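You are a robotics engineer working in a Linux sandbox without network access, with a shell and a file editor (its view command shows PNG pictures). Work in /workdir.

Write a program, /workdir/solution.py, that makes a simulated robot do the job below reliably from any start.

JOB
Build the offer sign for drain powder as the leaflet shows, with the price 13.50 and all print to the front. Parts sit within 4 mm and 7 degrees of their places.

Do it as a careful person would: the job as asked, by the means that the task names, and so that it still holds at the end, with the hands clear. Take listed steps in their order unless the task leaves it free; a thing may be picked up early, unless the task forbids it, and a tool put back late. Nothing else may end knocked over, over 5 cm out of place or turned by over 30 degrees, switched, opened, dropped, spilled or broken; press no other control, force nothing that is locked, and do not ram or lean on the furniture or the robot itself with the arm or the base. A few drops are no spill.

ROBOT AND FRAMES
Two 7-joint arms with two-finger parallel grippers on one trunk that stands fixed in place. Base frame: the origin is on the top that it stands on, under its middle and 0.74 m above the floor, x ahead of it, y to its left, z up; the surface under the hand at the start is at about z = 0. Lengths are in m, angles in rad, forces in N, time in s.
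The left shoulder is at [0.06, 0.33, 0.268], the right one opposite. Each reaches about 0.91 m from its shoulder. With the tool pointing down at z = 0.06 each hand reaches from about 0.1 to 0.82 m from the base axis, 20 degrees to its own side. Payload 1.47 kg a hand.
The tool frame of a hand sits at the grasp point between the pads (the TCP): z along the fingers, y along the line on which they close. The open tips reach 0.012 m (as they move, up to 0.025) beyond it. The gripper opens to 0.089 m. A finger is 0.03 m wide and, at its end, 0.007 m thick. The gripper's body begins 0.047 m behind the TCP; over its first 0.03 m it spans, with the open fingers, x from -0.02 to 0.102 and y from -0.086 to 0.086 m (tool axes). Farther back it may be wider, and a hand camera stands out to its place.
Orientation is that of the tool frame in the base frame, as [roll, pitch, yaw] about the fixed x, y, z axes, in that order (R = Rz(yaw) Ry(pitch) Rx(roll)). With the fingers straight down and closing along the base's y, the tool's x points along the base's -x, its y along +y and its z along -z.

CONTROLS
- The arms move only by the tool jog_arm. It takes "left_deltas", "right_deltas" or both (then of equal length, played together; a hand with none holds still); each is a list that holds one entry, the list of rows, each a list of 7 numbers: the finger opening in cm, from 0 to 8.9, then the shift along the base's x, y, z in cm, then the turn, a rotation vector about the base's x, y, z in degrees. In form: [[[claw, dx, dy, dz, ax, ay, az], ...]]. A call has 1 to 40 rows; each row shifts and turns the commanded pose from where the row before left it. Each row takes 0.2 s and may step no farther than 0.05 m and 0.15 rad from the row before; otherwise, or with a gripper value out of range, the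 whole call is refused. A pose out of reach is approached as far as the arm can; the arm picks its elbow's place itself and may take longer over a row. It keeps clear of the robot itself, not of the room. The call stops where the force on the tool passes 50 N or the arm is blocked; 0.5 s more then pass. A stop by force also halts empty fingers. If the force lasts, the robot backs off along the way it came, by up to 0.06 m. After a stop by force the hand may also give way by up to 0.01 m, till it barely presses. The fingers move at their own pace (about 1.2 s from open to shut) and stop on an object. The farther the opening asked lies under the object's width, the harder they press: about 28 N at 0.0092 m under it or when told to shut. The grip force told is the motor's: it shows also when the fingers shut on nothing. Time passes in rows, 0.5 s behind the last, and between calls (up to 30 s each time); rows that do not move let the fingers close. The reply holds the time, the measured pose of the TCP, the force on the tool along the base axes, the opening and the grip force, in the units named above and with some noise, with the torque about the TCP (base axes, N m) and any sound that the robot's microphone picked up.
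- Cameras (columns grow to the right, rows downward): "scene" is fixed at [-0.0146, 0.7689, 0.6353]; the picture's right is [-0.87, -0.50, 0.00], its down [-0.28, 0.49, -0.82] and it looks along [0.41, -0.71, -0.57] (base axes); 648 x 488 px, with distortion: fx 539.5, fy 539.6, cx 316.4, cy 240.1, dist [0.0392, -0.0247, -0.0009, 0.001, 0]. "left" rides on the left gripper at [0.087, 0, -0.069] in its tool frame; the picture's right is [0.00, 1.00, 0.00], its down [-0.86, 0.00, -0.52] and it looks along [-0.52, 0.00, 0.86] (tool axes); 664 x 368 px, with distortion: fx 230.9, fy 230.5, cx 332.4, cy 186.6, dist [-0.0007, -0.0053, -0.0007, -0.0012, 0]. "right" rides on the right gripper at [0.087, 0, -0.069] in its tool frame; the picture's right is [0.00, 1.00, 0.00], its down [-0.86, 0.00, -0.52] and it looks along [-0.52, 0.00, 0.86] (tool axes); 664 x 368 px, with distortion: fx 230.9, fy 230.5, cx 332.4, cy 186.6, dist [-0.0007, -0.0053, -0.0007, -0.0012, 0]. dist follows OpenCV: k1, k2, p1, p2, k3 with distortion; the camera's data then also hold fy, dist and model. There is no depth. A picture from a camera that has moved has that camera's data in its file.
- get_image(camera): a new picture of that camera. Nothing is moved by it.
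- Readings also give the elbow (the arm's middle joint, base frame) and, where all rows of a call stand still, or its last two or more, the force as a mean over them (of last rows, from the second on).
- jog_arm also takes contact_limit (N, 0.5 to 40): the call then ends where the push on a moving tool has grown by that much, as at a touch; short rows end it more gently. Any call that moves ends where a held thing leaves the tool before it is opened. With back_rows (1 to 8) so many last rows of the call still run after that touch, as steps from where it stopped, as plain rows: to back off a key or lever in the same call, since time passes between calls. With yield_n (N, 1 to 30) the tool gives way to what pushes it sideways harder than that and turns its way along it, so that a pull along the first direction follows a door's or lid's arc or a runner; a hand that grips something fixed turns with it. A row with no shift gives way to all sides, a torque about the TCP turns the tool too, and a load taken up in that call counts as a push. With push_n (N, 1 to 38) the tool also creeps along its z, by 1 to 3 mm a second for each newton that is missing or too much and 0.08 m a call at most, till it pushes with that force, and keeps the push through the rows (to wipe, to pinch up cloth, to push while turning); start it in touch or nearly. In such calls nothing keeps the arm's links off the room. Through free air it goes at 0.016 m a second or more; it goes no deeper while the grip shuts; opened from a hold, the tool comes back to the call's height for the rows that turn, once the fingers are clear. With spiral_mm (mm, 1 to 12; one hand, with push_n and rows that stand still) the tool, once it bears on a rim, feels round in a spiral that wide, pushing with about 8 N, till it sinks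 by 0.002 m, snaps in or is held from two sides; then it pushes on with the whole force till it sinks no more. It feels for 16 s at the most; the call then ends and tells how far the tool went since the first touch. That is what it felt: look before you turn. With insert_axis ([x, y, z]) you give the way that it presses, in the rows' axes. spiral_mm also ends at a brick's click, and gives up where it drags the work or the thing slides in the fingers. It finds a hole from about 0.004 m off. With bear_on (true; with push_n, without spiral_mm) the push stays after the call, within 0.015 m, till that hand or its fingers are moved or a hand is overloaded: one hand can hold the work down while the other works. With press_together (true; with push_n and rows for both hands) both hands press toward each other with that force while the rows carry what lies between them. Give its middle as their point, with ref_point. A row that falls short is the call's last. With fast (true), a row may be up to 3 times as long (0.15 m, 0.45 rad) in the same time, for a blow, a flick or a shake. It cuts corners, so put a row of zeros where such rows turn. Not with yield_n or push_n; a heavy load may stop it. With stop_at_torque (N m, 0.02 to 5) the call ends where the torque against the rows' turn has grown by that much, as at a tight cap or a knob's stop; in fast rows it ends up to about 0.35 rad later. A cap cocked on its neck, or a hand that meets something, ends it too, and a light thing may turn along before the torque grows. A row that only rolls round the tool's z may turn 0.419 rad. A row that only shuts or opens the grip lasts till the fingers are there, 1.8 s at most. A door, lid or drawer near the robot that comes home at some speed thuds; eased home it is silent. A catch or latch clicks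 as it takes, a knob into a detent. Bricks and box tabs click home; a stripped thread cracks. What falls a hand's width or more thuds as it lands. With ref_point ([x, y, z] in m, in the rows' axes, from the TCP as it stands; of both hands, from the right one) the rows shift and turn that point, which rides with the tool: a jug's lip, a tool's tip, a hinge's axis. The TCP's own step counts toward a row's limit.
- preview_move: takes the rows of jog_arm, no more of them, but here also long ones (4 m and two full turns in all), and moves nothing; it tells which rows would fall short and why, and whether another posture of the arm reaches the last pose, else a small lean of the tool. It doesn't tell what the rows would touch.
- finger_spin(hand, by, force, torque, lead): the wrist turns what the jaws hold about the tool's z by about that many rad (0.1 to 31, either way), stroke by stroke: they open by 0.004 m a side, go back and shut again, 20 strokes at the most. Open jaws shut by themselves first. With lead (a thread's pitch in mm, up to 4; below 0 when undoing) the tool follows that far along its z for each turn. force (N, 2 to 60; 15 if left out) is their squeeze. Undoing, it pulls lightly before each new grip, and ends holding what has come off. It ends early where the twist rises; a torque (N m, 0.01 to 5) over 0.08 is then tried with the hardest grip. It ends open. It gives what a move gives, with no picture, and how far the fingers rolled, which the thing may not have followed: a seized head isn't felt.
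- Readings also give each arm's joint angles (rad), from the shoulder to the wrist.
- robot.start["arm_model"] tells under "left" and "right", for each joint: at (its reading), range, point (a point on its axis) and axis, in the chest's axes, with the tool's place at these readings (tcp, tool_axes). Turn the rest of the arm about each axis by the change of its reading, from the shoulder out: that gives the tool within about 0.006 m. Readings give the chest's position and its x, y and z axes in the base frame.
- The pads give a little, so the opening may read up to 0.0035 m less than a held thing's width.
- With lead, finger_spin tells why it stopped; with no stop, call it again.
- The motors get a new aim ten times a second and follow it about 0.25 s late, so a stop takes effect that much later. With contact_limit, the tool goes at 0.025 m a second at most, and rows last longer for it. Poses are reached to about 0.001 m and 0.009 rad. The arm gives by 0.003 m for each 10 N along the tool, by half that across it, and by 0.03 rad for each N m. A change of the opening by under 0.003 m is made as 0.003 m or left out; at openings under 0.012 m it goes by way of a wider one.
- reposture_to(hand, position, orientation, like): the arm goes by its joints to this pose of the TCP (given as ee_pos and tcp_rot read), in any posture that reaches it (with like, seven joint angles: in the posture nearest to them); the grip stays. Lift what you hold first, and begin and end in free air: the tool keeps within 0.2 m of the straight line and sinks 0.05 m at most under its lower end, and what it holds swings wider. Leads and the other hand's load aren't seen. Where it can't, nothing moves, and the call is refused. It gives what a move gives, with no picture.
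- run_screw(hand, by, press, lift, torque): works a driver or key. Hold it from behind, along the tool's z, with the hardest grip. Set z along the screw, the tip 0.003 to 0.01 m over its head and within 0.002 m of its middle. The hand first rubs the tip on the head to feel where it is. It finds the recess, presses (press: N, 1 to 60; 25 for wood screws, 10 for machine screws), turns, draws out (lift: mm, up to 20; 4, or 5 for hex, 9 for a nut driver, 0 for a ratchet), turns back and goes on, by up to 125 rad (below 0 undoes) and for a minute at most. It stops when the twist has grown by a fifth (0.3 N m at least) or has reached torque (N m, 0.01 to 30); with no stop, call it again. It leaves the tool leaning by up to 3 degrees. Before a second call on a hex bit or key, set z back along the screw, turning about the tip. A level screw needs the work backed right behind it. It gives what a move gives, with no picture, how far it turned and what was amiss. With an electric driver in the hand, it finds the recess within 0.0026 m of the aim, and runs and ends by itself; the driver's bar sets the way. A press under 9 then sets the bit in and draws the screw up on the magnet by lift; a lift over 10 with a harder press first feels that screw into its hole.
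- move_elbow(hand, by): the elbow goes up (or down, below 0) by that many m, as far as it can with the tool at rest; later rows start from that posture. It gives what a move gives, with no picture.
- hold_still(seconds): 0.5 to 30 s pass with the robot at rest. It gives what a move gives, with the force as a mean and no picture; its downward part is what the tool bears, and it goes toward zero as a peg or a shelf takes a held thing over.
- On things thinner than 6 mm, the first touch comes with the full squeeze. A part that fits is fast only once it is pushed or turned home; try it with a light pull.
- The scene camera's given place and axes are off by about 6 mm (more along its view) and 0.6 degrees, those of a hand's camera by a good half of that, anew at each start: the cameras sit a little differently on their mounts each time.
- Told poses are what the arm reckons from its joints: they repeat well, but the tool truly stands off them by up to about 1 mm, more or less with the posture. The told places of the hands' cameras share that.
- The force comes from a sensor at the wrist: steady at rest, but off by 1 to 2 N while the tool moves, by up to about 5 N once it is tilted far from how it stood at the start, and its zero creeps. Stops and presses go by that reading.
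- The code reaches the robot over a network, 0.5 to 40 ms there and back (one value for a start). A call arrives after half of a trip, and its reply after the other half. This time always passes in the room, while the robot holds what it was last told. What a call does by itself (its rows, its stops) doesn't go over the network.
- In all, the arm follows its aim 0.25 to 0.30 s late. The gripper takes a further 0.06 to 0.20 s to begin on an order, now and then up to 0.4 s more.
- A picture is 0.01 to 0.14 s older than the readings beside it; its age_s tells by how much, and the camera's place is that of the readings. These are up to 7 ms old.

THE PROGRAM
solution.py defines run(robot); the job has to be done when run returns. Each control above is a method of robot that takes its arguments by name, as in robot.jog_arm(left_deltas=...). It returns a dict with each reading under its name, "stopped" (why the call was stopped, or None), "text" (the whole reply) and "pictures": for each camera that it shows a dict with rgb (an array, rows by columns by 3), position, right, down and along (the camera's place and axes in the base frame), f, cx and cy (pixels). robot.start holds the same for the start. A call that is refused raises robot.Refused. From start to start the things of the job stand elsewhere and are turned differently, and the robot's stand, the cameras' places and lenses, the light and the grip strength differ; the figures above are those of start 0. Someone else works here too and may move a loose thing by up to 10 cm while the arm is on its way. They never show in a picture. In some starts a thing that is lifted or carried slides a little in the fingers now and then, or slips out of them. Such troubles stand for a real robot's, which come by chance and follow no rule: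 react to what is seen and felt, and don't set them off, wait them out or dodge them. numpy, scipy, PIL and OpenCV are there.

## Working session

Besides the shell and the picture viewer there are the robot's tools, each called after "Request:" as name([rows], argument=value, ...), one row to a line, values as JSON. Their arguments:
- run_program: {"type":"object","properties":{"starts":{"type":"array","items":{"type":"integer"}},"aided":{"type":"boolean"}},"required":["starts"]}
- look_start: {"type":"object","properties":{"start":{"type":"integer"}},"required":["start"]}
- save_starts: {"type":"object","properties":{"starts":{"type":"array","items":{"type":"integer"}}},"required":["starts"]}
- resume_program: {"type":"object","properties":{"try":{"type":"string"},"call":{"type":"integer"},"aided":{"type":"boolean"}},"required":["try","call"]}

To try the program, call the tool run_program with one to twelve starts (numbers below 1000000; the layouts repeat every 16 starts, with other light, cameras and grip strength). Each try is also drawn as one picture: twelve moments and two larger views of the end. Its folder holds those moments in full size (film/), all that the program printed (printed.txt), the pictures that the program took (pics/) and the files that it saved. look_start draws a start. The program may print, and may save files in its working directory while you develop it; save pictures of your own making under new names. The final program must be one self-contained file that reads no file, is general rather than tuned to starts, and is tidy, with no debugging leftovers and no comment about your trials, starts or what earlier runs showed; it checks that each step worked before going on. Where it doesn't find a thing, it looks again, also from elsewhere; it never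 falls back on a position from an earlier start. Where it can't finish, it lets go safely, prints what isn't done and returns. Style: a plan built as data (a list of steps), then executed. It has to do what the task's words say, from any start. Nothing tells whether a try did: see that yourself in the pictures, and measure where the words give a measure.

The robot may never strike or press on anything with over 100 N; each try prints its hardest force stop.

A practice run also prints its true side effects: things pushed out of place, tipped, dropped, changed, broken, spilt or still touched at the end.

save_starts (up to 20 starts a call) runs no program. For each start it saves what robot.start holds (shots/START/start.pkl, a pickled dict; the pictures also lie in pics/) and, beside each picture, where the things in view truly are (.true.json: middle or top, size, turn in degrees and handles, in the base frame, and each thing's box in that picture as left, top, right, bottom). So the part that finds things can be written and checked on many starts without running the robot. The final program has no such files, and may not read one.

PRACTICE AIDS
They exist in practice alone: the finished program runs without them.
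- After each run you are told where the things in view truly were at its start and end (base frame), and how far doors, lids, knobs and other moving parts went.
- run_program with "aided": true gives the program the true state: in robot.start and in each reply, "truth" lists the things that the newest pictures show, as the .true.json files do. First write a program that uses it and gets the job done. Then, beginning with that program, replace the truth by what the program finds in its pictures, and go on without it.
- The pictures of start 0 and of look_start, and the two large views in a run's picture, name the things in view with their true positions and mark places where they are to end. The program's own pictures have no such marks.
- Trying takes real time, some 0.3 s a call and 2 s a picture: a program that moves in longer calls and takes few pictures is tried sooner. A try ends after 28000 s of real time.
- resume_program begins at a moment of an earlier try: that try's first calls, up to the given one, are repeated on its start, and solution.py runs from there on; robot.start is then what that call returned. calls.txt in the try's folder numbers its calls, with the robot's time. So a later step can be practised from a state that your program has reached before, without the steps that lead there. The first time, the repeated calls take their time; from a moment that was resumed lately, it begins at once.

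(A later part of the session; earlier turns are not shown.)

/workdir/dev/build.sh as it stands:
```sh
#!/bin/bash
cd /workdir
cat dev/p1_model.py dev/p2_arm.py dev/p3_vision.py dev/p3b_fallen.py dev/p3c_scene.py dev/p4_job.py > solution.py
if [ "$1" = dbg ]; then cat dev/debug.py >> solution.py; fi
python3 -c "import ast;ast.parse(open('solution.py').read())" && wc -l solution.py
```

```bash
cd /workdir && cat dev/p3_vision.py; cat dev/debug.py dev/x_inject.py dev/rec.sh
```

```text
# ---------------------------------------------------------------- pictures

def ramp(values, low, high):
    return np.clip((values - low) / (high - low), 0, 1)


def lookup(image, pixels):
    """An image's values between its pixels, for any array of (column, row)."""
    flat = pixels.reshape(-1, 2).astype(np.float32)
    count = len(flat)
    flat = np.vstack([flat, np.zeros((-count % 1000 or 1000, 2), np.float32)]).reshape(-1, 1000, 2)
    values = cv2.remap(image, flat, None, cv2.INTER_LINEAR, borderMode=cv2.BORDER_REPLICATE)
    return values.reshape(-1, *image.shape[2:])[:count].reshape(pixels.shape[:-1] + image.shape[2:])


class Shot:
    """A picture of a hand's camera, in colours relative to the table's, and the robot at that time."""

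    def __init__(self, picture, arm):
        self.lens, self.arm = picture, arm
        axes = np.transpose([picture[name] for name in ("right", "down", "along")])
        self.told = frame(picture["position"], Rotation.from_matrix(axes).as_rotvec())
        self.drift = np.eye(4)
        self.tools = {each: each.pose for each in arm.rig.arms.values()}
        self.robot = [block for each in self.tools for block in each.blocks()
                      if distances(self.told[None, :3, 3], [block])[0] > 0.01] + TRUNK
        self.image = cv2.GaussianBlur(picture["rgb"].astype(np.float32), (0, 0), 0.6)
        self.white = self._table_colour()
        self.image /= self.white

    def _table_colour(self):
        spots = np.mgrid[0:0.55:0.01, -0.6:0.6:0.01, 0:1].reshape(3, -1).T
        pixels, seen = self.sight(spots)
        weights = np.linalg.norm(spots[seen] - self.camera[:3, 3], axis=1) ** -2.0
        colours = lookup(self.image, pixels[seen]) + 1
        plain = colours.max(axis=1) < 1.5 * colours.min(axis=1)
        order = np.flatnonzero(plain)[colours[plain].sum(axis=1).argsort()]
        share = np.cumsum(weights[order]) / max(weights[order].sum(), 1e-9)
        usual = colours[order[(share > 0.5) & (share < 0.8)]]
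        return np.median(usual if len(usual) else self.image.reshape(-1, 3) + 1, axis=0)

    @property
    def camera(self):
        return self.told @ self.arm.mount @ self.drift

    def pose_of(self, thing):
        """Where a body or a hand was when the picture was taken."""
        if isinstance(thing, Arm):
            return self.tools[thing]
        return thing.place if thing.parent is None else self.pose_of(thing.parent) @ thing.place

    def project(self, points):
        """Pixels and depths of points."""
        local = apply(inverse(self.camera), points)
        depth = local[..., 2]
        x, y = (np.clip(local[..., k] / np.maximum(depth, 1e-3), -2.5, 2.5) for k in (0, 1))
        k1, k2, p1, p2, k3 = self.lens.get("dist", np.zeros(5))
        r2 = x * x + y * y
        radial = 1 + r2 * (k1 + r2 * (k2 + r2 * k3))
        bent_x = x * radial + 2 * p1 * x * y + p2 * (r2 + 2 * x * x)
        bent_y = y * radial + p1 * (r2 + 2 * y * y) + 2 * p2 * x * y
        pixels = np.stack([self.lens["f"] * bent_x + self.lens["cx"],
                           self.lens.get("fy", self.lens["f"]) * bent_y + self.lens["cy"]], axis=-1)
        return pixels, np.where(r2 < 4.5, depth, -1.0)

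    def sight(self, points, bodies=()):
        """Pixels of points, and which of them the picture shows past the robot and these bodies."""
        pixels, depth = self.project(points)
        rows, columns = self.image.shape[:2]
        seen = (depth > 0.02) & (pixels > 4).all(axis=1) & (pixels < (columns - 5, rows - 24)).all(axis=1)
        blocks = self.robot + [block for body in bodies for block in body.blocks(self.pose_of(body))]
        seen[seen] = ~hidden(self.camera[:3, 3], points[seen], blocks)
        return pixels, seen


class Trace(NamedTuple):
    """Points on a body's edges, and where a picture shows those edges."""
    shot: Shot
    body: Body
    points: np.ndarray
    normals: np.ndarray
    found: np.ndarray
    lengths: np.ndarray
    strengths: np.ndarray
    axes: np.ndarray

    def errors(self):
        pixels = self.shot.project(apply(self.shot.pose_of(self.body), self.points))[0]
        return ((pixels - self.found) * self.normals).sum(axis=1)

    def matched(self):
        """For each point, the length of edge that the picture bears out, in pixels."""
        return self.lengths * (np.abs(self.errors()) < 1) * ramp(self.strengths, 0, 0.3)


def trace(shot, body, bodies, reach):
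    """Searches across a body's edges, so many pixels far, for steps in the picture."""
    pose = shot.pose_of(body)
    start, end, *faces = body.edges.transpose(1, 0, 2)
    view = apply(inverse(pose), shot.camera[:3, 3]) - (start + end) / 2
    distance = np.linalg.norm(view, axis=1)
    least, most = np.sort([(view * face).sum(axis=1) / distance for face in faces], axis=0)
    clear = ((most > 0.03) & (least < 0.03)) | ((least > 0.25) & (reach < 2))
    length = np.linalg.norm(end - start, axis=1)
    pixel = distance / shot.lens["f"]
    counts = np.where(clear & (length > 4 * pixel), np.maximum((length / pixel - 4) // 3, 1), 0).astype(int)
    edge = np.repeat(np.arange(len(counts)), counts)
    rank = np.arange(len(edge)) - np.repeat(np.cumsum(counts) - counts, counts) - (counts[edge] - 1) / 2
    stride = (3 * pixel / length)[edge, None] * (end - start)[edge]
    points = (start + end)[edge] / 2 + rank[:, None] * stride

    pixels, seen = shot.sight(apply(pose, points), bodies)
    points, pixels = points[seen], pixels[seen]
    along = shot.project(apply(pose, points + stride[seen]))[0] - pixels
    lengths = np.linalg.norm(along, axis=1) + 1e-9
    along /= lengths[:, None]
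    normals = along[:, ::-1] * (1, -1)
    offsets = np.arange(-reach - 0.75, reach + 0.8, 0.25)
    probes = (pixels[:, None, None] + offsets[:, None, None] * normals[:, None, None]
              + np.array([-1, 0, 1])[:, None] * along[:, None, None])
    profiles = lookup(shot.image, probes).mean(axis=2)
    steps, offsets = np.linalg.norm(profiles[:, 4:] - profiles[:, :-4], axis=2), offsets[3:-3]
    before, here, after = steps[:, :-2], steps[:, 1:-1], steps[:, 2:]
    peaks = np.where((here > before) & (here >= after), here * np.exp(-(offsets / reach) ** 2), 0)
    best = np.arange(len(points)), peaks.argmax(axis=1)
    bend = np.minimum(before[best] - 2 * here[best] + after[best], -1e-6)
    shifts = offsets[best[1]] + np.clip(0.125 * (before[best] - after[best]) / bend, -0.25, 0.25)
    strengths = np.where(peaks[best] > 0, ramp(here[best], 0.025, 0.13), 0)
    return Trace(shot, body, points, normals, pixels + shifts[:, None] * normals, lengths, strengths,
                 np.abs(stride[seen]).argmax(axis=1))


class Unknown:
    """A pose that a fit may change: owner.name, by about these amounts along and about its own axes."""

    def __init__(self, owner, name, millimetres, degrees, anchor=None):
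        self.owner, self.name = owner, name
        self.spread = np.r_[np.ones(3) * millimetres / 1000, np.ones(3) * np.radians(degrees)] + 1e-6
        self.anchor = self.value if anchor is None else anchor

    @property
    def value(self):
        return getattr(self.owner, self.name)

    def axes(self, shot, body):
        """Its frame in the room and the way it shifts the body in the shot; None if it doesn't."""
        if isinstance(self.owner, Body):
            return (shot.pose_of(self.owner), 1) if body.rides_on(self.owner) else None
        return (shot.camera, -1) if self.owner in (shot, shot.arm) else None


def fit(shots, traced, unknowns, bodies, reaches):
    """Changes the unknowns till the traced bodies' edges lie on the steps in the pictures."""
    stiffness = np.concatenate([unknown.spread for unknown in unknowns]) ** -2.0
    for reach in reaches:
        traces = [trace(shot, body, bodies, reach) for shot in shots for body in traced]
        for _ in range(3):
            strays = np.concatenate([twist(inverse(each.anchor) @ each.value) for each in unknowns])
            matrix, pull = np.diag(stiffness), -stiffness * strays
            for each in traces:
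                shot, errors = each.shot, each.errors()
                weights = (each.strengths ** 2 * np.minimum(each.lengths / 3, 1) / 0.6
                           / (1 + (errors / max(0.35, reach / 4)) ** 2))
                points = apply(shot.pose_of(each.body), each.points)
                local = apply(inverse(shot.camera), points)
                inward = -(each.normals * local[:, :2]).sum(axis=1) / local[:, 2]
                gradient = (np.c_[each.normals, inward] * shot.lens["f"] / local[:, 2:]) @ shot.camera[:3, :3].T
                slopes = np.zeros((len(points), len(stiffness)))
                for k, unknown in enumerate(unknowns):
                    if found := unknown.axes(shot, each.body):
                        pose, sign = found
                        moments = np.cross(points - pose[:3, 3], gradient)
                        slopes[:, 6 * k:6 * k + 6] = sign * np.c_[gradient @ pose[:3, :3], moments @ pose[:3, :3]]
                matrix += slopes.T @ (weights[:, None] * slopes)
                pull -= slopes.T @ (weights * errors)
            for unknown, step in zip(unknowns, np.linalg.solve(matrix, pull).reshape(-1, 6)):
                setattr(unknown.owner, unknown.name, unknown.value @ frame(step[:3], step[3:]))


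def outline_match(shots, body, bodies):
    """The share of a body's outline that the pictures bear out, and its length in view, in pixels."""
    traces = [trace(shot, body, bodies, 2) for shot in shots]
    in_view = sum(each.lengths.sum() for each in traces)
    return sum(each.matched().sum() for each in traces) / max(in_view, 1), in_view


def least_match(shot, traced, bodies):
    """The share of the outlines that a picture bears out: of the edges along or across, whichever is less."""
    traces = [trace(shot, body, bodies, 2) for body in traced]
    matched, lengths, axes = map(np.concatenate, zip(*[(each.matched(), each.lengths, each.axes) for each in traces]))
    return min(matched[axes == axis].sum() / (lengths[axes == axis].sum() + 3)
               for axis in (0, 1 if traced[0].thick else 2))


def surface_colours(shot, body, bodies):
    """Colours at spots on a body's faces, the area of each in pixels, and its box's colour."""
    spots, areas, names = [], [], []
    grid = np.mgrid[-0.75:0.76:0.25, -0.75:0.76:0.25].reshape(2, -1).T
    for box in body.boxes:
        pose, half = box.block(shot.pose_of(body))
        view = apply(inverse(pose), shot.camera[:3, 3])
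        for axis in range(3):
            face = np.insert(grid, axis, np.sign(view[axis]), axis=1) * half
            height = max(abs(view[axis]) - half[axis], 0)
            area = 4 * np.delete(half, axis).prod() / len(grid) * shot.lens["f"] ** 2
            spots.append(apply(pose, face))
            areas.append(area * height / np.linalg.norm(view - face, axis=1) ** 3)
            names += [box.colour] * len(grid)
    pixels, seen = shot.sight(np.vstack(spots), bodies)
    return lookup(shot.image, pixels[seen]), np.concatenate(areas)[seen], np.array(names)[seen]


def likeness(colours, name):
    """From 0 to 1, how well colours go by a name."""
    light = colours.mean(axis=-1)
    red, green, blue = np.moveaxis(np.log(colours + 0.02), -1, 0)
    warm, sunny = red - green, green - blue
    plain = ramp(np.abs(warm), 0.5, 0.25) * ramp(np.abs(sunny), 0.5, 0.25)
    if name == "red":
        return ramp(warm, 0.3, 0.6) * ramp(sunny - warm, 0, -0.3)
    if name == "yellow":
        return ramp(np.maximum(warm, sunny), 0.25, 0.5)
    if name == "printed":
        return ramp(np.abs(warm + 0.03), 0.06, 0.14)
    if name == "dark":
        return plain * ramp(light, 0.7, 0.55)
    if name == "table":
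        return plain * ramp(light, 0.55, 0.72) * ramp(light, 1.27, 1.15)
    return plain * ramp(light, 0.45, 0.62)


def colour_match(shots, body, bodies):
    """How well the pictures show a body's colours where it is thought to be; a half if it is unseen."""
    colours, areas, names = map(np.concatenate, zip(*[surface_colours(shot, body, bodies) for shot in shots]))
    matches = []
    for name in {box.colour for box in body.boxes}:
        weights = np.minimum(areas[names == name], 10)
        matches.append((weights @ likeness(colours[names == name], name) + 2.5) / (weights.sum() + 5))
    return min(matches)


CELL = 0.004
FIELD = np.moveaxis(np.mgrid[-0.1:0.7:CELL, -0.76:0.76:CELL], 0, -1)


def plan_view(shots, height, colour, bodies):
    """Maps of a level plane: how well each cell is seen, and that times a colour, bare table and sharp steps."""
    spots = np.insert(FIELD.reshape(-1, 2), 2, height, axis=1)
    maps = np.zeros((4, len(spots)), np.float32)
    for shot in shots:
        pixels, seen = shot.sight(spots, bodies)
        view = shot.camera[:3, 3] - spots[seen]
        weights = (view[:, 2] / np.linalg.norm(view, axis=1)) ** 3
        colours = lookup(shot.image, pixels)
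        green = np.log(colours[:, 1] + 0.05).reshape(FIELD.shape[:2])
        steps = ramp(np.hypot(*np.gradient(green)).ravel()[seen], 0.07, 0.25)
        maps[:, seen] += weights * [np.ones(len(view)), likeness(colours[seen], colour),
                                    likeness(colours[seen], "table"), steps]
    taken = [TRUNK[1]] + [body.blocks()[0] for body in bodies if body.parent is None]
    maps[:, distances(spots * (1, 1, 0) + (0, 0, 0.01), taken) < 0.012] = 0
    return maps.reshape(-1, *FIELD.shape[:2])


def candidates(shots, body, bodies, count):
    """The poses, up to a half turn, where the table shows the most of a patch like the body's foot."""
    foot = body.boxes[0]
    weight, coloured, bare, steps = plan_view(shots, foot.top, foot.colour, bodies)
    yaws = np.radians(np.arange(0, 180, 5))
    span = int(np.hypot(foot.width, foot.depth) / 2 / CELL) + 6
    dx, dy = np.mgrid[-span:span + 1, -span:span + 1] * CELL
    scores = np.ones((len(yaws), *weight.shape), np.float32)
    for score, yaw in zip(scores, yaws):
        outside = np.maximum(np.abs(dx * np.cos(yaw) + dy * np.sin(yaw)) - foot.width / 2,
                             np.abs(dy * np.cos(yaw) - dx * np.sin(yaw)) - foot.depth / 2)
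        for region, wanted, power in [(outside < 0, 0.3 * coloured + 0.7 * (weight - bare), 3),
                                      ((outside > 0) & (outside < 0.014), bare, 1),
                                      (np.abs(outside) < 0.7 * CELL, steps, 1)]:
            kernel = np.float32(region / region.sum())
            score *= (cv2.filter2D(wanted, -1, kernel) / (cv2.filter2D(weight, -1, kernel) + 0.04)) ** power
    poses, least = [], max(0.02, 0.3 * scores.max())
    for _ in range(count):
        turn, row, column = np.unravel_index(scores.argmax(), scores.shape)
        if scores[turn, row, column] > least:
            poses.append(frame((*FIELD[row, column], 0), (0, 0, yaws[turn])))
        scores[:, np.linalg.norm(FIELD - FIELD[row, column], axis=2) < 0.02] = 0
    return poses


def seek_leaflet(shots, bodies):
    """The block of a sheet, facing the robot, that covers the most printed paper; None if there is too little."""
    cell = 0.0125
    grid = np.moveaxis(np.mgrid[0.01:0.25:0.02, 0:0.95:cell, -0.8:0.8:cell], 0, -1)[..., [1, 2, 0]]
    printed, brush = np.zeros(grid.shape), np.ones((25, 25))
    for shot in shots:
        light = np.log(shot.image[..., 1] + 0.1)
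        ink = cv2.morphologyEx(light, cv2.MORPH_BLACKHAT, brush)
        paper = ramp(light + ink, 0.1, 0.2) * cv2.dilate(ramp(ink, 0.15, 0.4), brush)
        pixels, seen = shot.sight(grid.reshape(-1, 3), bodies)
        weights = seen * (lookup(paper, pixels) - 0.3) / np.maximum(shot.project(grid)[1].ravel(), 0.2) ** 3
        printed += (grid - shot.camera[:3, 3]) * weights.reshape(*grid.shape[:3], 1) / len(shots)
    best, block = 0.4, None
    for yaw in np.radians(np.arange(-135, -44, 3)):
        sheet, scores = frame(turn=(0, 0, yaw)) @ SHEET_LEAN, 0
        for layer, up in zip(printed @ sheet[:3, 1], grid[:, 0, 0, 2] / sheet[2, 2]):
            line = apply(sheet, np.linspace((-SHEET.width / 2, 0, up), (SHEET.width / 2, 0, up), 100))
            kernel = np.histogram2d(*line[:, :2].T, 45, [(-22.5 * cell, 22.5 * cell)] * 2)[0] / 100 / len(grid)
            scores = scores + cv2.filter2D(layer, -1, kernel, borderType=cv2.BORDER_CONSTANT)
        if scores.max() > best:
            foot = grid[0].reshape(-1, 3)[scores.argmax()] * (1, 1, 0)
            best, block = scores.max(), SHEET.block(frame(foot) @ sheet)
    return block


def slide_misfits(before, after, part, slides):
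    """How unlike two pictures show the top of a thin part in the fingers, had it sunk by each of these lengths."""
    width, _, height = part.size
    near = np.sign(apply(inverse(after.pose_of(part)), after.camera[:3, 3])[0])
    corner = np.array([near * min(width / 2, 0.04), 0, height])
    line = np.vstack([np.linspace((-near * width / 2, 0, height), corner, 60),
                      np.linspace(corner, corner - (0, 0, 0.015 * (width < 0.08)), 20)])
    misfits = np.zeros(len(slides))
    for aside in (-0.001, 0, 0.001):
        points = line + (0, aside, 0)
        pixels = before.project(apply(before.pose_of(part), points))[0]
        sunk = after.project(apply(after.pose_of(part), points - slides[:, None, None] * (0, 0, 1)))[0]
        weights = np.linalg.norm(np.gradient(pixels, axis=0), axis=1) * (pixels[:, 1] < len(before.image) - 28)
        change = (np.log(lookup(after.image, sunk) * after.white + 10)
                  - np.log(lookup(before.image, pixels) * before.white + 10))
        change -= np.clip(np.median(change[:, weights > 0], axis=1, keepdims=True), -0.25, 0.25)
        misfits += np.minimum(np.abs(change).mean(axis=2), 0.5) @ weights
    return misfits


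def bridge_contrast(shots, head, bodies):
    """How much lighter the middle of the head's front row is than that of its slotted back row."""
    spots = np.array([(x, y, head.boxes[0].top) for y in (TILE_ROW, CARD_ROW) for x in (-0.003, 0, 0.003)])
    contrast = 0.0
    for shot in shots:
        pixels, seen = shot.sight(apply(shot.pose_of(head), spots), bodies)
        if seen.all():
            front, back = lookup(shot.image, pixels)[:, 0].reshape(2, 3).mean(axis=1)
            contrast += np.log((front + 0.02) / (back + 0.02))
    return contrast


GLYPHS = """
    ..####.. ...##... .#####.. .#####.. .######. ######## ..####..
    .##..##. ..###... .#...##. .#...##. .##..... ......## .##..##.
    .##..##. ...##... .....##. .....##. .##..... .....##. .##..##.
    ##....## ...##... .....##. .....##. .#####.. .....##. .##..##.
    ##....## ...##... ....##.. ..####.. .....##. ....##.. ..####..
    ##....## ...##... ....##.. .....##. ......## ....##.. .##..##.
    ##....## ...##... ...##... ......## ......## ...##... ##....##
    .##..##. ...##... ..##.... ......## ......## ...##... ##....##
    .##..##. ...##... .##..... .#...##. .#...##. ..##.... .##..##.
    ..####.. ..####.. .######. .#####.. .#####.. ..##.... ..####..
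"""
FIGURES = "0123578"
LEGIBLE = 0.45


def standardised(patch):
    """A patch of print without its shading from top to bottom, scaled to unit length."""
    rows = np.arange(len(patch))
    patch = patch - np.polyval(np.polyfit(rows, patch.mean(axis=1), 1), rows)[:, None]
    return np.float32(patch / (np.linalg.norm(patch) + 1e-9))


def figure_scores(shot, tile, bodies):
    """How like each of the figures a tile's front is; None if the picture doesn't show it well."""
    pose = shot.pose_of(tile)
    z, x = np.mgrid[0.0635:0.018:-0.001, -0.0135:0.014:0.001]
    pixels, seen = shot.sight(apply(pose, np.c_[x.ravel(), np.full(x.size, -0.0026), z.ravel()]), bodies)
    pixels = pixels.reshape(*x.shape, 2)
    if seen.mean() < 0.9 or cv2.contourArea(np.float32(pixels[[0, 0, -1, -1], [0, -1, -1, 0]])) < 120:
        return None
    ink = -np.log(lookup(shot.image, pixels)[..., 1] + 0.05)
    cells = np.array([[[mark == "#" for mark in row] for row in line.split()] for line in GLYPHS.split("\n")[1:-1]])
    scores = []
    for glyph in np.float32(cells.transpose(1, 0, 2)):
        shape = standardised(cv2.GaussianBlur(cv2.resize(glyph, (22, 40)), (0, 0), 1.5))
        scores.append(max((standardised(ink[row:row + 40, column:column + 22]) * shape).sum()
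                          for row in range(7) for column in range(7)))
    return np.array(scores)


# ======== DEBUG
import pickle, time
np.set_printoptions(precision=1, suppress=True, linewidth=200)
TN = {'base': 'sign base', 'head': 'sign head', 'post': 'sign post', **{f'figure {d}': f'figure {w} tile' for d, w in zip('0123578', 'zero one two three five seven eight'.split())}}
import builtins
_print = builtins.print
def log(*a):
    with open('log.txt', 'a') as f: _print(*a, file=f)
def print(*a):
    log(*a)
    t = ' '.join(map(str, a))
    if not t.startswith(('   [', 'Done')): _print(t[:200])
_call = Rig.call
def call(self, control, **a):
    self.n = getattr(self, 'n', 0) + 1
    r = _call(self, control, **a)
    if r.get('stopped'):
        side = a.get('hand') or ('left' if 'left_deltas' in a else 'right')
        print(f'   [{self.n}] {control} STOP {r["stopped"][:75]}', np.array(r.get(f'{side}_wrist_force', [0])), np.array(r[f'{side}_ee_pos']) * 1000, 'w', r[f'{side}_gripper_width'], 't', r['t'])
    for line in r.get('text', '').split('\n'):
        if 'sound' in line.lower(): print(f'   [{self.n}]', line)
    return r
Rig.call = call
def versus(job, body):
    t = {t['name']: t for t in job.rig.state.get('truth', [])}.get(TN.get(body.name, body.name))
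    if not t or not body.located: return ''
    c = apply(body.pose, (0, 0, t['size'][2] / 2))
    return f"{body.name} err {(c - t['centre']) * 1000} yaw {(np.degrees(heading(body.pose)) - t['yaw'] + 90) % 180 - 90:.1f} tilt {t['tilt']}"
_init = Job.__init__
def init(self, robot):
    global JOB
    JOB = self; _init(self, robot); self.rig.n = 0
Job.__init__ = init
_look = Job.look
def look(self, arm):
    s = _look(self, arm)
    ref = lambda p: None if p is None else p.name if isinstance(p, Body) else p.side
    pickle.dump({'pic': s.lens, 'state': {k: v for k, v in self.rig.state.items() if k != 'pictures'}, 'side': arm.side, 'leaflet': self.scene.leaflet,
                 'kit': [(b.name, [tuple(x) for x in b.boxes], [tuple(x) for x in b.slots], ref(b.parent), b.place) for b in self.kit.values()], 'wobbly': [b.name for b in self.scene.wobbly],
                 'mounts': {a.side: (a.mount, a.calibrated) for a in self.arms}}, open(f's{self.rig.n:03d}.pkl', 'wb'))
    h = self.held_by(arm)
    if h: print(f'   [{self.rig.n}] held', versus(self, h), 'w', arm.width)
    return s
Job.look = look
def wrap(cls, name, say):
    f = getattr(cls, name)
    def g(self, *a, **k):
        r = f(self, *a, **k); t = say(self, r, *a)
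        if t: print(f'   [{JOB.rig.n}] {name}', t)
        return r
    setattr(cls, name, g)
_follow = Scene.follow
def follow(self, shot, root):
    p = root.pose; ok = _follow(self, shot, root); tr = [root] + [w for w in self.wobbly if w.root is root]
    print(f'   [{JOB.rig.n}] follow', ok, root.name, 'by', (root.pose - p)[:3, 3] * 1000, f'{least_match(shot, tr, self.bodies):.2f}', *[f'{versus(JOB, b)} |' for b in tr])
    return ok
Scene.follow = follow
wrap(Scene, 'search', lambda s, r, shots, b: f'{r} {b.name} {s.rating(shots, b) if b.located else 0:.2f} {versus(JOB, b)}')
wrap(Scene, 'shows', lambda s, r, shot, b: f'{r} {b.name} {outline_match([shot], b, s.bodies)[0]:.2f} {versus(JOB, b)}')
wrap(Scene, 'shows_front', lambda s, r, shot, b: b.name.startswith('figure') and f'{r} {b.name} {(lambda x: x if x is None else x * 100)(figure_scores(shot, b, s.bodies))}')
wrap(Scene, 'follow_held', lambda s, r, shot, b, *a: f'{r} {outline_match([shot], b, [])[0]:.2f} {versus(JOB, b)}')
wrap(Scene, 'has_slid', lambda s, r, a, b, part: f'{r} {part.name}')
_approach = Job.approach
def approach(self, arm, part, hold):
    print(f'   [{self.rig.n}] choose_hold {part.name} {arm.side} shift {(hold @ frame((0, 0, PAD_MIDDLE)))[0, 3] * 1000:.0f} pitch {np.degrees(np.arccos(-hold[2, 2])):.0f} x {hold[0, 0]:.0f}')
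    return _approach(self, arm, part, hold)
Job.approach = approach
wrap(Job, 'way_out', lambda s, r, *a: f'DRAW {r if r is None else r[:2, 3] * 1000}')
wrap(Job, 'insert', lambda s, r, part, f: f"{((inverse(s.kit[f.host].pose) @ part.pose)[:3, 3] - f.seat) * 1000} t {s.rig.state['t']}")
wrap(Job, 'may_graze_leaflet', lambda s, r, *a: r and s.scene.leaflet is not None and 'GRAZE')
wrap(Job, 'survey', lambda s, r: 'leaflet ' + ('NONE' if s.scene.leaflet is None else f'{s.scene.leaflet[0][:2, 3] * 1000} {np.degrees(heading(s.scene.leaflet[0])):.0f}'))
wrap(Job, 'put_back', lambda s, r, *a: f'PUTBACK {s.pickup.pose[:2, 3] * 1000}')
wrap(Job, 'seek', lambda s, r, arm, part, f: f'SEEK found {part.name} in {part.parent and part.parent.name}')
wrap(Arm, 'can_move', lambda s, r, g: not r and f'CANNOT {s.side} {g[:3, 3] * 1000}')
_swing = Arm.swing
def swing(self, goal, posture, splits=2):
    if splits < 2: print(f'   [{self.rig.n}] SPLIT', splits, self.joints, posture)
    try: _swing(self, goal, posture, splits)
    except NoWay as t:
        print(f'   [{self.rig.n}] NOWAY', self.side, goal[:3, 3] * 1000, goal[:3, 2], str(t)[:150], self.pose[:3, 3] * 1000); raise
    if not self.is_at(goal, 0.003, 0.02): print(f'   [{self.rig.n}] INEXACT', self.side, goal[:3, 3] * 1000, self.pose[:3, 3] * 1000, np.degrees(turn_between(self.pose, goal)), self.rig.state['text'][:200])
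Arm.swing = swing
def lie(job, b):
    if not b.located: return 'NOT FOUND'
    t = {t['name']: t for t in job.rig.state.get('truth', [])}.get(TN.get(b.name, b.name)); c = apply(b.pose, b.middle)
    return f"{b.name} at {c * 1000} up {b.pose[2, :3]}" + (f" err {(c - t['centre']) * 1000} tilt {np.degrees(np.arccos(np.clip(b.pose[2, 2], -1, 1))):.0f}/{t['tilt']}" if t else ' unseen')
wrap(Scene, 'search_fallen', lambda s, r, shots, b: 'REC ' + lie(JOB, b))
wrap(Scene, 'follow_loose', lambda s, r, shots, b: f'REC {r} {len(shots)} shots {outline_match(shots, b, s.bodies)[0] if r else 0:.2f}')
wrap(Scene, 'read_print', lambda s, r, shots, b: f'REC {r} {max([0] + [print_contrast(x, b, s.bodies) for x in shots]):.2f} ' + lie(JOB, b))
_turn_over = Job.turn_over
def turn_over(self, arm, part, hold, holds):
    print(f'   [{self.rig.n}] turn_over REC {arm.side} w{span_of(part, hold) * 1000:.0f} pitch {np.degrees(np.arccos(min(1, -(part.pose @ hold)[2, 2]))):.0f} left {best_rest(part, hold)[0]}')
    return _turn_over(self, arm, part, hold, holds)
Job.turn_over = turn_over
wrap(Job, 'drag', lambda s, r, part, n: 'REC ' + lie(s, part))
wrap(Job, 'close_on', lambda s, r, arm, part, hold: f'{r} w {arm.width}')
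_run = run
def run(robot):
    try: _run(robot)
    except Exception as e:
        import traceback; log('Stopped CRASH', traceback.format_exc()); _print('CRASH', repr(e)[:150])

# ======== deliberate drops
_insert = Job.insert
ODDS = {'post': .2, 'head': .4, 'figure 1': .8, 'figure 3': .7, 'figure 5': .4, 'figure 0': .3}
def insert(self, part, f):
    if not hasattr(self, 'rng'):
        self.rng = np.random.default_rng(int(abs(self.rig.robot.start['pictures']['left']['rgb'].sum())))
    rng = self.rng
    if rng.random() < ODDS.pop(part.name, 0):
        arm = part.parent
        way = (self.kit[f.host].pose[:3, 3] - arm.aim[:3, 3]) * (1, 1, 0)
        pose = raised(frame(way * rng.uniform(0.05, 0.9)) @ arm.aim, 0.055)
        self.travel(arm, pose @ frame(turn=(0, rng.uniform(0, .2), rng.uniform(-.3, .3))) @ frame(turn=(rng.uniform(-.3, .3) * part.thick, 0, 0)))
        arm.claw = part.size[1] + 0.02
        for _ in range(2):
            if arm.width < arm.claw - .005: arm.jog([[arm.claw * 100, *(way / np.linalg.norm(way) * 2.5), 0, 0, 0]] * 2)
        raise Trouble('INJECTED')
    return _insert(self, part, f)
Job.insert = insert
#!/bin/bash
# short recovery log of a run number
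/workdir/dev/sum.sh $1 170 | grep -vE "shows False|follow_loose REC True|PUTBACK|SEEK|CANNOT|^While|sound|search False" | sed -E 's/ +/ /g; s/REC //; s/figure /f/; s/search_fallen/S/; s/read_print/R/; s/turn_over/T/; s/\[ /[/g; s/ \]/]/g; s/([0-9])\.([] ])/\1\2/g; s/([0-9]{2})\.[0-9]/\1/g; s/-0([] ])/0\1/g'
```

```bash
cd /workdir && dev/build.sh && cat dev/sum.sh && ls runs | tail -12 && dev/rec.sh 035 | cut -c1-150 | awk '/start12/{p=1} /start3|start4|start6|start8|start9/{p=0} p' | head -50
```

```text
1864 solution.py
#!/bin/bash
# summary of the logs of a run number
for d in $(ls -d /workdir/runs/$1_start* | sort -t t -k3 -V); do echo "== $(basename $d) $(grep -c '^Done' $d/log.txt) done; stops $(grep -c 'STOP' $d/log.txt) graze $(grep -c GRAZE $d/log.txt)"; grep -E "left the tool|INEXACT|DRAW|NOWAY|CANNOT|(follow|shows|search|held) False|NONE|While|Stopped|PUTBACK|SEEK|sound|not clear|REC|SPLIT|close_on False" $d/log.txt | cut -c1-${2:-200}; done
033_start8
033_start9
034_start8
034_start9
035_start1
035_start10
035_start12
035_start3
035_start4
035_start6
035_start8
035_start9
== 035_start12 4 done; stops 17 graze 0
 [268] S f1 at [375 208 3.8] up [0.1 1 0] err [0 -0.3 0.8] tilt 93/90
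 [288] R False 0.00 f1 at [375 208 2.2] up [0 1 0] err [0.1 -0.6 -0.8] tilt 90/90
 [288] T left w66 pitch 25 left 1
 [298] close_on False w 0.084
 [321] R False 0.00 f1 at [365 205 2.4] up [0 1 0] err [0.7 0.5 -0.6] tilt 90/90
 [332] drag f1 at [321 245 5.6] up [0 1 0] err [-36 34 2.6] tilt 91/90
```

Request:
run_program(starts=[57,58])

```text
start 57: the program ran to its end; ended at 661 s after 453 calls; force stops 0; side effects: none; picture: runs/036_start57/film.png
truly, at the start (base frame, m): sign post middle [0.155, 0.059, 0.066], turned -72.0 degrees; sign head middle [0.149, -0.103, 0.02], turned 93.0 degrees; figure one tile middle [0.353, 0.316, 0.038], turned -103.0 degrees; figure three tile middle [0.365, 0.368, 0.038], turned -103.0 degrees; figure five tile middle [0.303, 0.411, 0.038], turned -103.0 degrees; figure zero tile middle [0.266, 0.253, 0.038], turned -103.0 degrees; offer card middle [0.463, -0.264, 0.067], turned -86.0 degrees; drain powder card middle [0.388, -0.179, 0.036], turned -86.0 degrees; figure eight tile middle [0.291, 0.358, 0.038], turned -103.0 degrees; figure seven tile middle [0.34, 0.263, 0.038], turned -103.0 degrees; sign base middle [0.32, 0.0, 0.021], turned -90.0 degrees; figure holder middle [0.319, 0.324, 0.009], turned -103.0 degrees; figure two tile middle [0.278, 0.306, 0.038], turned -103.0 degrees; card holder middle [0.427, -0.237, 0.011], turned -86.0 degrees; floor cleaner card middle [0.396, -0.299, 0.036], turned -86.0 degrees; leaflet middle [0.646, 0.114, 0.133], turned -91.0 degrees
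truly, at the end (base frame, m): sign post middle [0.332, 0.0, 0.074], turned -90.0 degrees; sign head middle [0.332, 0.0, 0.134], turned -90.0 degrees; figure one tile middle [0.324, 0.063, 0.173], turned -90.0 degrees; figure three tile middle [0.323, 0.024, 0.173], turned -90.0 degrees; figure five tile middle [0.323, -0.024, 0.173], turned -90.0 degrees; figure zero tile middle [0.323, -0.063, 0.173], turned -90.0 degrees; offer card middle [0.339, 0.0, 0.2], turned -90.0 degrees; drain powder card middle [0.28, 0.0, 0.04], turned -90.0 degrees
Done: find the parts.
While fitting the drain powder card: the right hand was stopped: stopped in row 4 (right hand): the held thing left the tool; the commanded pose is now the measured one.
Done: fit the drain powder card.
Done: fit the post.
Done: fit the head.
Done: fit the figure 1.
Done: fit the figure 3.
Done: fit the figure 5.
Done: fit the figure 0.
While fitting the offer card: the offer card slid in the fingers as it was lifted.
Done: fit the offer card.
Done: check the sign.

start 58: the program ran to its end; ended at 567 s after 384 calls; force stops 0; side effects: none; picture: runs/036_start58/film.png
truly, at the start (base frame, m): sign post middle [0.237, 0.15, 0.066], turned -62.0 degrees; sign head middle [0.181, -0.198, 0.02], turned 105.0 degrees; figure one tile middle [0.44, 0.294, 0.038], turned -72.0 degrees; figure three tile middle [0.424, 0.346, 0.038], turned -72.0 degrees; figure five tile middle [0.349, 0.35, 0.038], turned -72.0 degrees; figure zero tile middle [0.399, 0.196, 0.038], turned -72.0 degrees; offer card middle [0.42, -0.27, 0.067], turned -106.0 degrees; drain powder card middle [0.378, -0.164, 0.036], turned -106.0 degrees; figure eight tile middle [0.365, 0.298, 0.038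], turned -72.0 degrees; figure two tile middle [0.382, 0.247, 0.038], turned -72.0 degrees; sign base middle [0.32, 0.0, 0.021], turned -90.0 degrees; figure seven tile middle [0.457, 0.243, 0.038], turned -72.0 degrees; figure holder middle [0.407, 0.283, 0.009], turned -72.0 degrees; card holder middle [0.395, -0.231, 0.011], turned -106.0 degrees; floor cleaner card middle [0.344, -0.279, 0.036], turned -106.0 degrees; leaflet middle [0.653, 0.072, 0.133], turned -81.0 degrees
truly, at the end (base frame, m): sign post middle [0.332, 0.0, 0.074], turned -90.0 degrees; sign head middle [0.332, 0.0, 0.134], turned -90.0 degrees; figure one tile middle [0.323, 0.063, 0.173], turned -90.0 degrees; figure three tile middle [0.323, 0.024, 0.173], turned -90.0 degrees; figure five tile middle [0.323, -0.024, 0.173], turned -90.0 degrees; figure zero tile middle [0.323, -0.063, 0.173], turned -90.0 degrees; offer card middle [0.34, 0.0, 0.2], turned -90.0 degrees; drain powder card middle [0.281, 0.0, 0.04], turned -90.0 degrees
Done: find the parts.
Done: fit the drain powder card.
Done: fit the post.
Done: fit the head.
Done: fit the figure 1.
Done: fit the figure 3.
Done: fit the figure 5.
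Done: fit the figure 0.
Done: fit the offer card.
Done: check the sign.
```

```bash
cd /workdir; for s in 10 3 4 8 12; do echo == $s; grep -A4 "turn_over REC" runs/035_start$s/log.txt | grep -E "turn_over|STOP|close_on" | cut -c1-170 | head -14; done
```

```text
== 10
   [253] turn_over REC right w34 pitch 45 left 0
   [273] close_on False w 0.0515
   [299] turn_over REC right w34 pitch 60 left 0
   [320] close_on False w 0.0515
   [348] turn_over REC right w34 pitch 60 left 0
   [366] close_on False w 0.0515
   [393] turn_over REC left w34 pitch 45 left 0
   [405] close_on False w 0.0515
   [425] turn_over REC right w34 pitch 60 left 0
   [444] close_on False w 0.0515
   [470] turn_over REC right w34 pitch 0 left 1
   [510] turn_over REC right w34 pitch 0 left 1
   [552] turn_over REC right w34 pitch 0 left 1
   [592] turn_over REC right w34 pitch 0 left 1
== 3
   [293] turn_over REC left w34 pitch 46 left 0
   [301] jog_arm STOP stopped in row 5 (left hand): the force on the tool changed by as much as w [-0.3 -0.4  1.4] [322.7 348.4  30.1] w 0.0519 t 474.1
   [303] close_on False w 0.0517
== 4
   [274] turn_over REC left w34 pitch 25 left 1
   [285] close_on False w 0.0515
   [308] turn_over REC left w34 pitch 25 left 1
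   [318] close_on False w 0.0521
== 8
   [282] turn_over REC left w34 pitch 0 left 1
   [291] close_on True w 0.0339
   [300] jog_arm STOP stopped in row 37 (left hand): the force on the tool changed by as much as  [-0.1  0.   0.3] [340.4  -0.8  25.3] w 0.0339 t 477.5
   [333] turn_over REC left w34 pitch 45 left 0
   [351] close_on True w 0.0339
   [359] jog_arm STOP stopped in row 36 (left hand): the force on the tool changed by as much as  [0.2 0.1 0.6] [341.1  26.5  58.4] w 0.0339 t 585.1
== 12
   [288] turn_over REC left w66 pitch 25 left 1
   [298] close_on False w 0.084
```

```bash
cd /workdir && sed -n 292,300p runs/035_start12/calls.txt | cut -c1-400; cat dev/ld.py dev/w1.py
```

```text
292 420.4 s get_image
293 422.7 s jog_arm
294 423.9 s jog_arm
295 425.6 s reposture_to
296 426.6 s reposture_to
297 427.4 s jog_arm
298 432.2 s jog_arm
299 435.9 s jog_arm
300 437.5 s jog_arm
import sys, pickle, glob, os
os.environ['OMP_NUM_THREADS']='1'
import numpy as np, cv2
src=''.join(open(f'/workdir/dev/{p}').read() for p in sorted(os.listdir('/workdir/dev')) if p[0]=='p' and p[1].isdigit() and p.endswith('.py'))
exec(compile(src,'sol','exec'))
np.set_printoptions(precision=1, suppress=True, linewidth=200)
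TN = {'base': 'sign base', 'head': 'sign head', 'post': 'sign post', **{f'figure {d}': f'figure {w} tile' for d, w in zip('0123578', 'zero one two three five seven eight'.split())}}
class FakeRobot:
    class Refused(Exception): pass
def moment(path, job=None):
    d=pickle.load(open(path,'rb'))
    if job is None:
        r=FakeRobot(); r.start=d['state']; job=Job(r)
    job.rig.state=dict(d['state'])
    old=list(job.kit.values()) if not hasattr(job,'_orig') else job._orig
    job._orig=old
    fresh=make_kit()
    job.kit.clear()
    for name,boxes,slots,par,place in d['kit']:
        twin=fresh.get(name) or make_kit()['tile 0' if name.startswith('figure ') else 'product card 0']
        twin.name=name; job.kit[name]=twin
    for name,boxes,slots,par,place in d['kit']:
        b=job.kit[name]; b.place=place; b.parent=None if par is None else job.rig.arms.get(par) or job.kit[par]
    job.scene.leaflet=d.get('leaflet'); job.scene.wobbly=[job.kit[n] for n in d['wobbly']]
    for a in job.arms:
        a.mount,a.calibrated=d['mounts'][a.side]; a.aim=a.pose
    shot=Shot(d['pic'],job.rig.arms[d['side']])
    return job,shot
def truth(job,body):
    return {t['name']: t for t in job.rig.state.get('truth', [])}.get(TN.get(body.name, body.name))
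def versus(job, body):
    t = truth(job,body)
    if not t or not body.located: return ''
    c = apply(body.pose, (0, 0, t['size'][2] / 2))
    return f"{body.name} err {(c - t['centre']) * 1000} yaw {(np.degrees(heading(body.pose)) - t['yaw'] + 90) % 180 - 90:.1f} tilt {t['tilt']}"
def draw(shot, bodies, allb, scale=2, crop=None, gain=1.6):
    im=cv2.resize(np.clip(shot.lens['rgb']*gain,0,255).astype(np.uint8),None,fx=scale,fy=scale,interpolation=cv2.INTER_CUBIC)
    for b in bodies:
        t=trace(shot,b,allb,1.5)
        px=shot.project(apply(shot.pose_of(b),t.points))[0]
        for p in px: cv2.circle(im,tuple(int(round(v)) for v in (p+.5)*scale-.5),1,(0,255,0),-1)
    if crop: x0,y0,x1,y1=crop; im=im[y0*scale:y1*scale,x0*scale:x1*scale]
    return im
def grid(ims,cols,out='/workdir/a.png'):
    h=max(i.shape[0] for i in ims); w=max(i.shape[1] for i in ims)
    G=np.zeros((h*((len(ims)+cols-1)//cols),w*cols,3),np.uint8)
    for k,i in enumerate(ims): G[k//cols*h:k//cols*h+i.shape[0],k%cols*w:k%cols*w+i.shape[1]]=i
    cv2.imwrite(out,G[...,::-1])
# w1.py RUNDIR partname n n n : crops round the part with its outline at the pose of the last moment
exec(open('/workdir/dev/ld.py').read())
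def crops(shots,part,job,r=45,z=4):
    ims=[]
    for s in shots:
        p=s.project(apply(part.pose,part.middle))[0]; x,y=int(np.clip(p[0],r,664-r)),int(np.clip(p[1],r,368-r))
        ims.append(draw(s,[part],job.scene.bodies,z,(x-r,y-r,x+r,y+r),1.2)[::-1,::-1])
    return ims
def last_shots(d,n,k=4):
    fs=[f for f in sorted(glob.glob(d+'/s*.pkl'),key=lambda f:int(os.path.basename(f)[1:-4])) if int(os.path.basename(f)[1:-4])<=n][-k:]
    job=None; shots=[]
    for f in fs: job,s=moment(f,job); shots.append(s)
    return job,shots
if __name__=='__main__':
    job,shots=last_shots(sys.argv[1],int(sys.argv[3])); part=job.kit[sys.argv[2]]
    print(truth(job,part)); job.scene.follow_loose(shots,part); grid(crops(shots,part,job,60 if part.size.max()>.1 else 40,3 if part.size.max()>.1 else 4),4)
```

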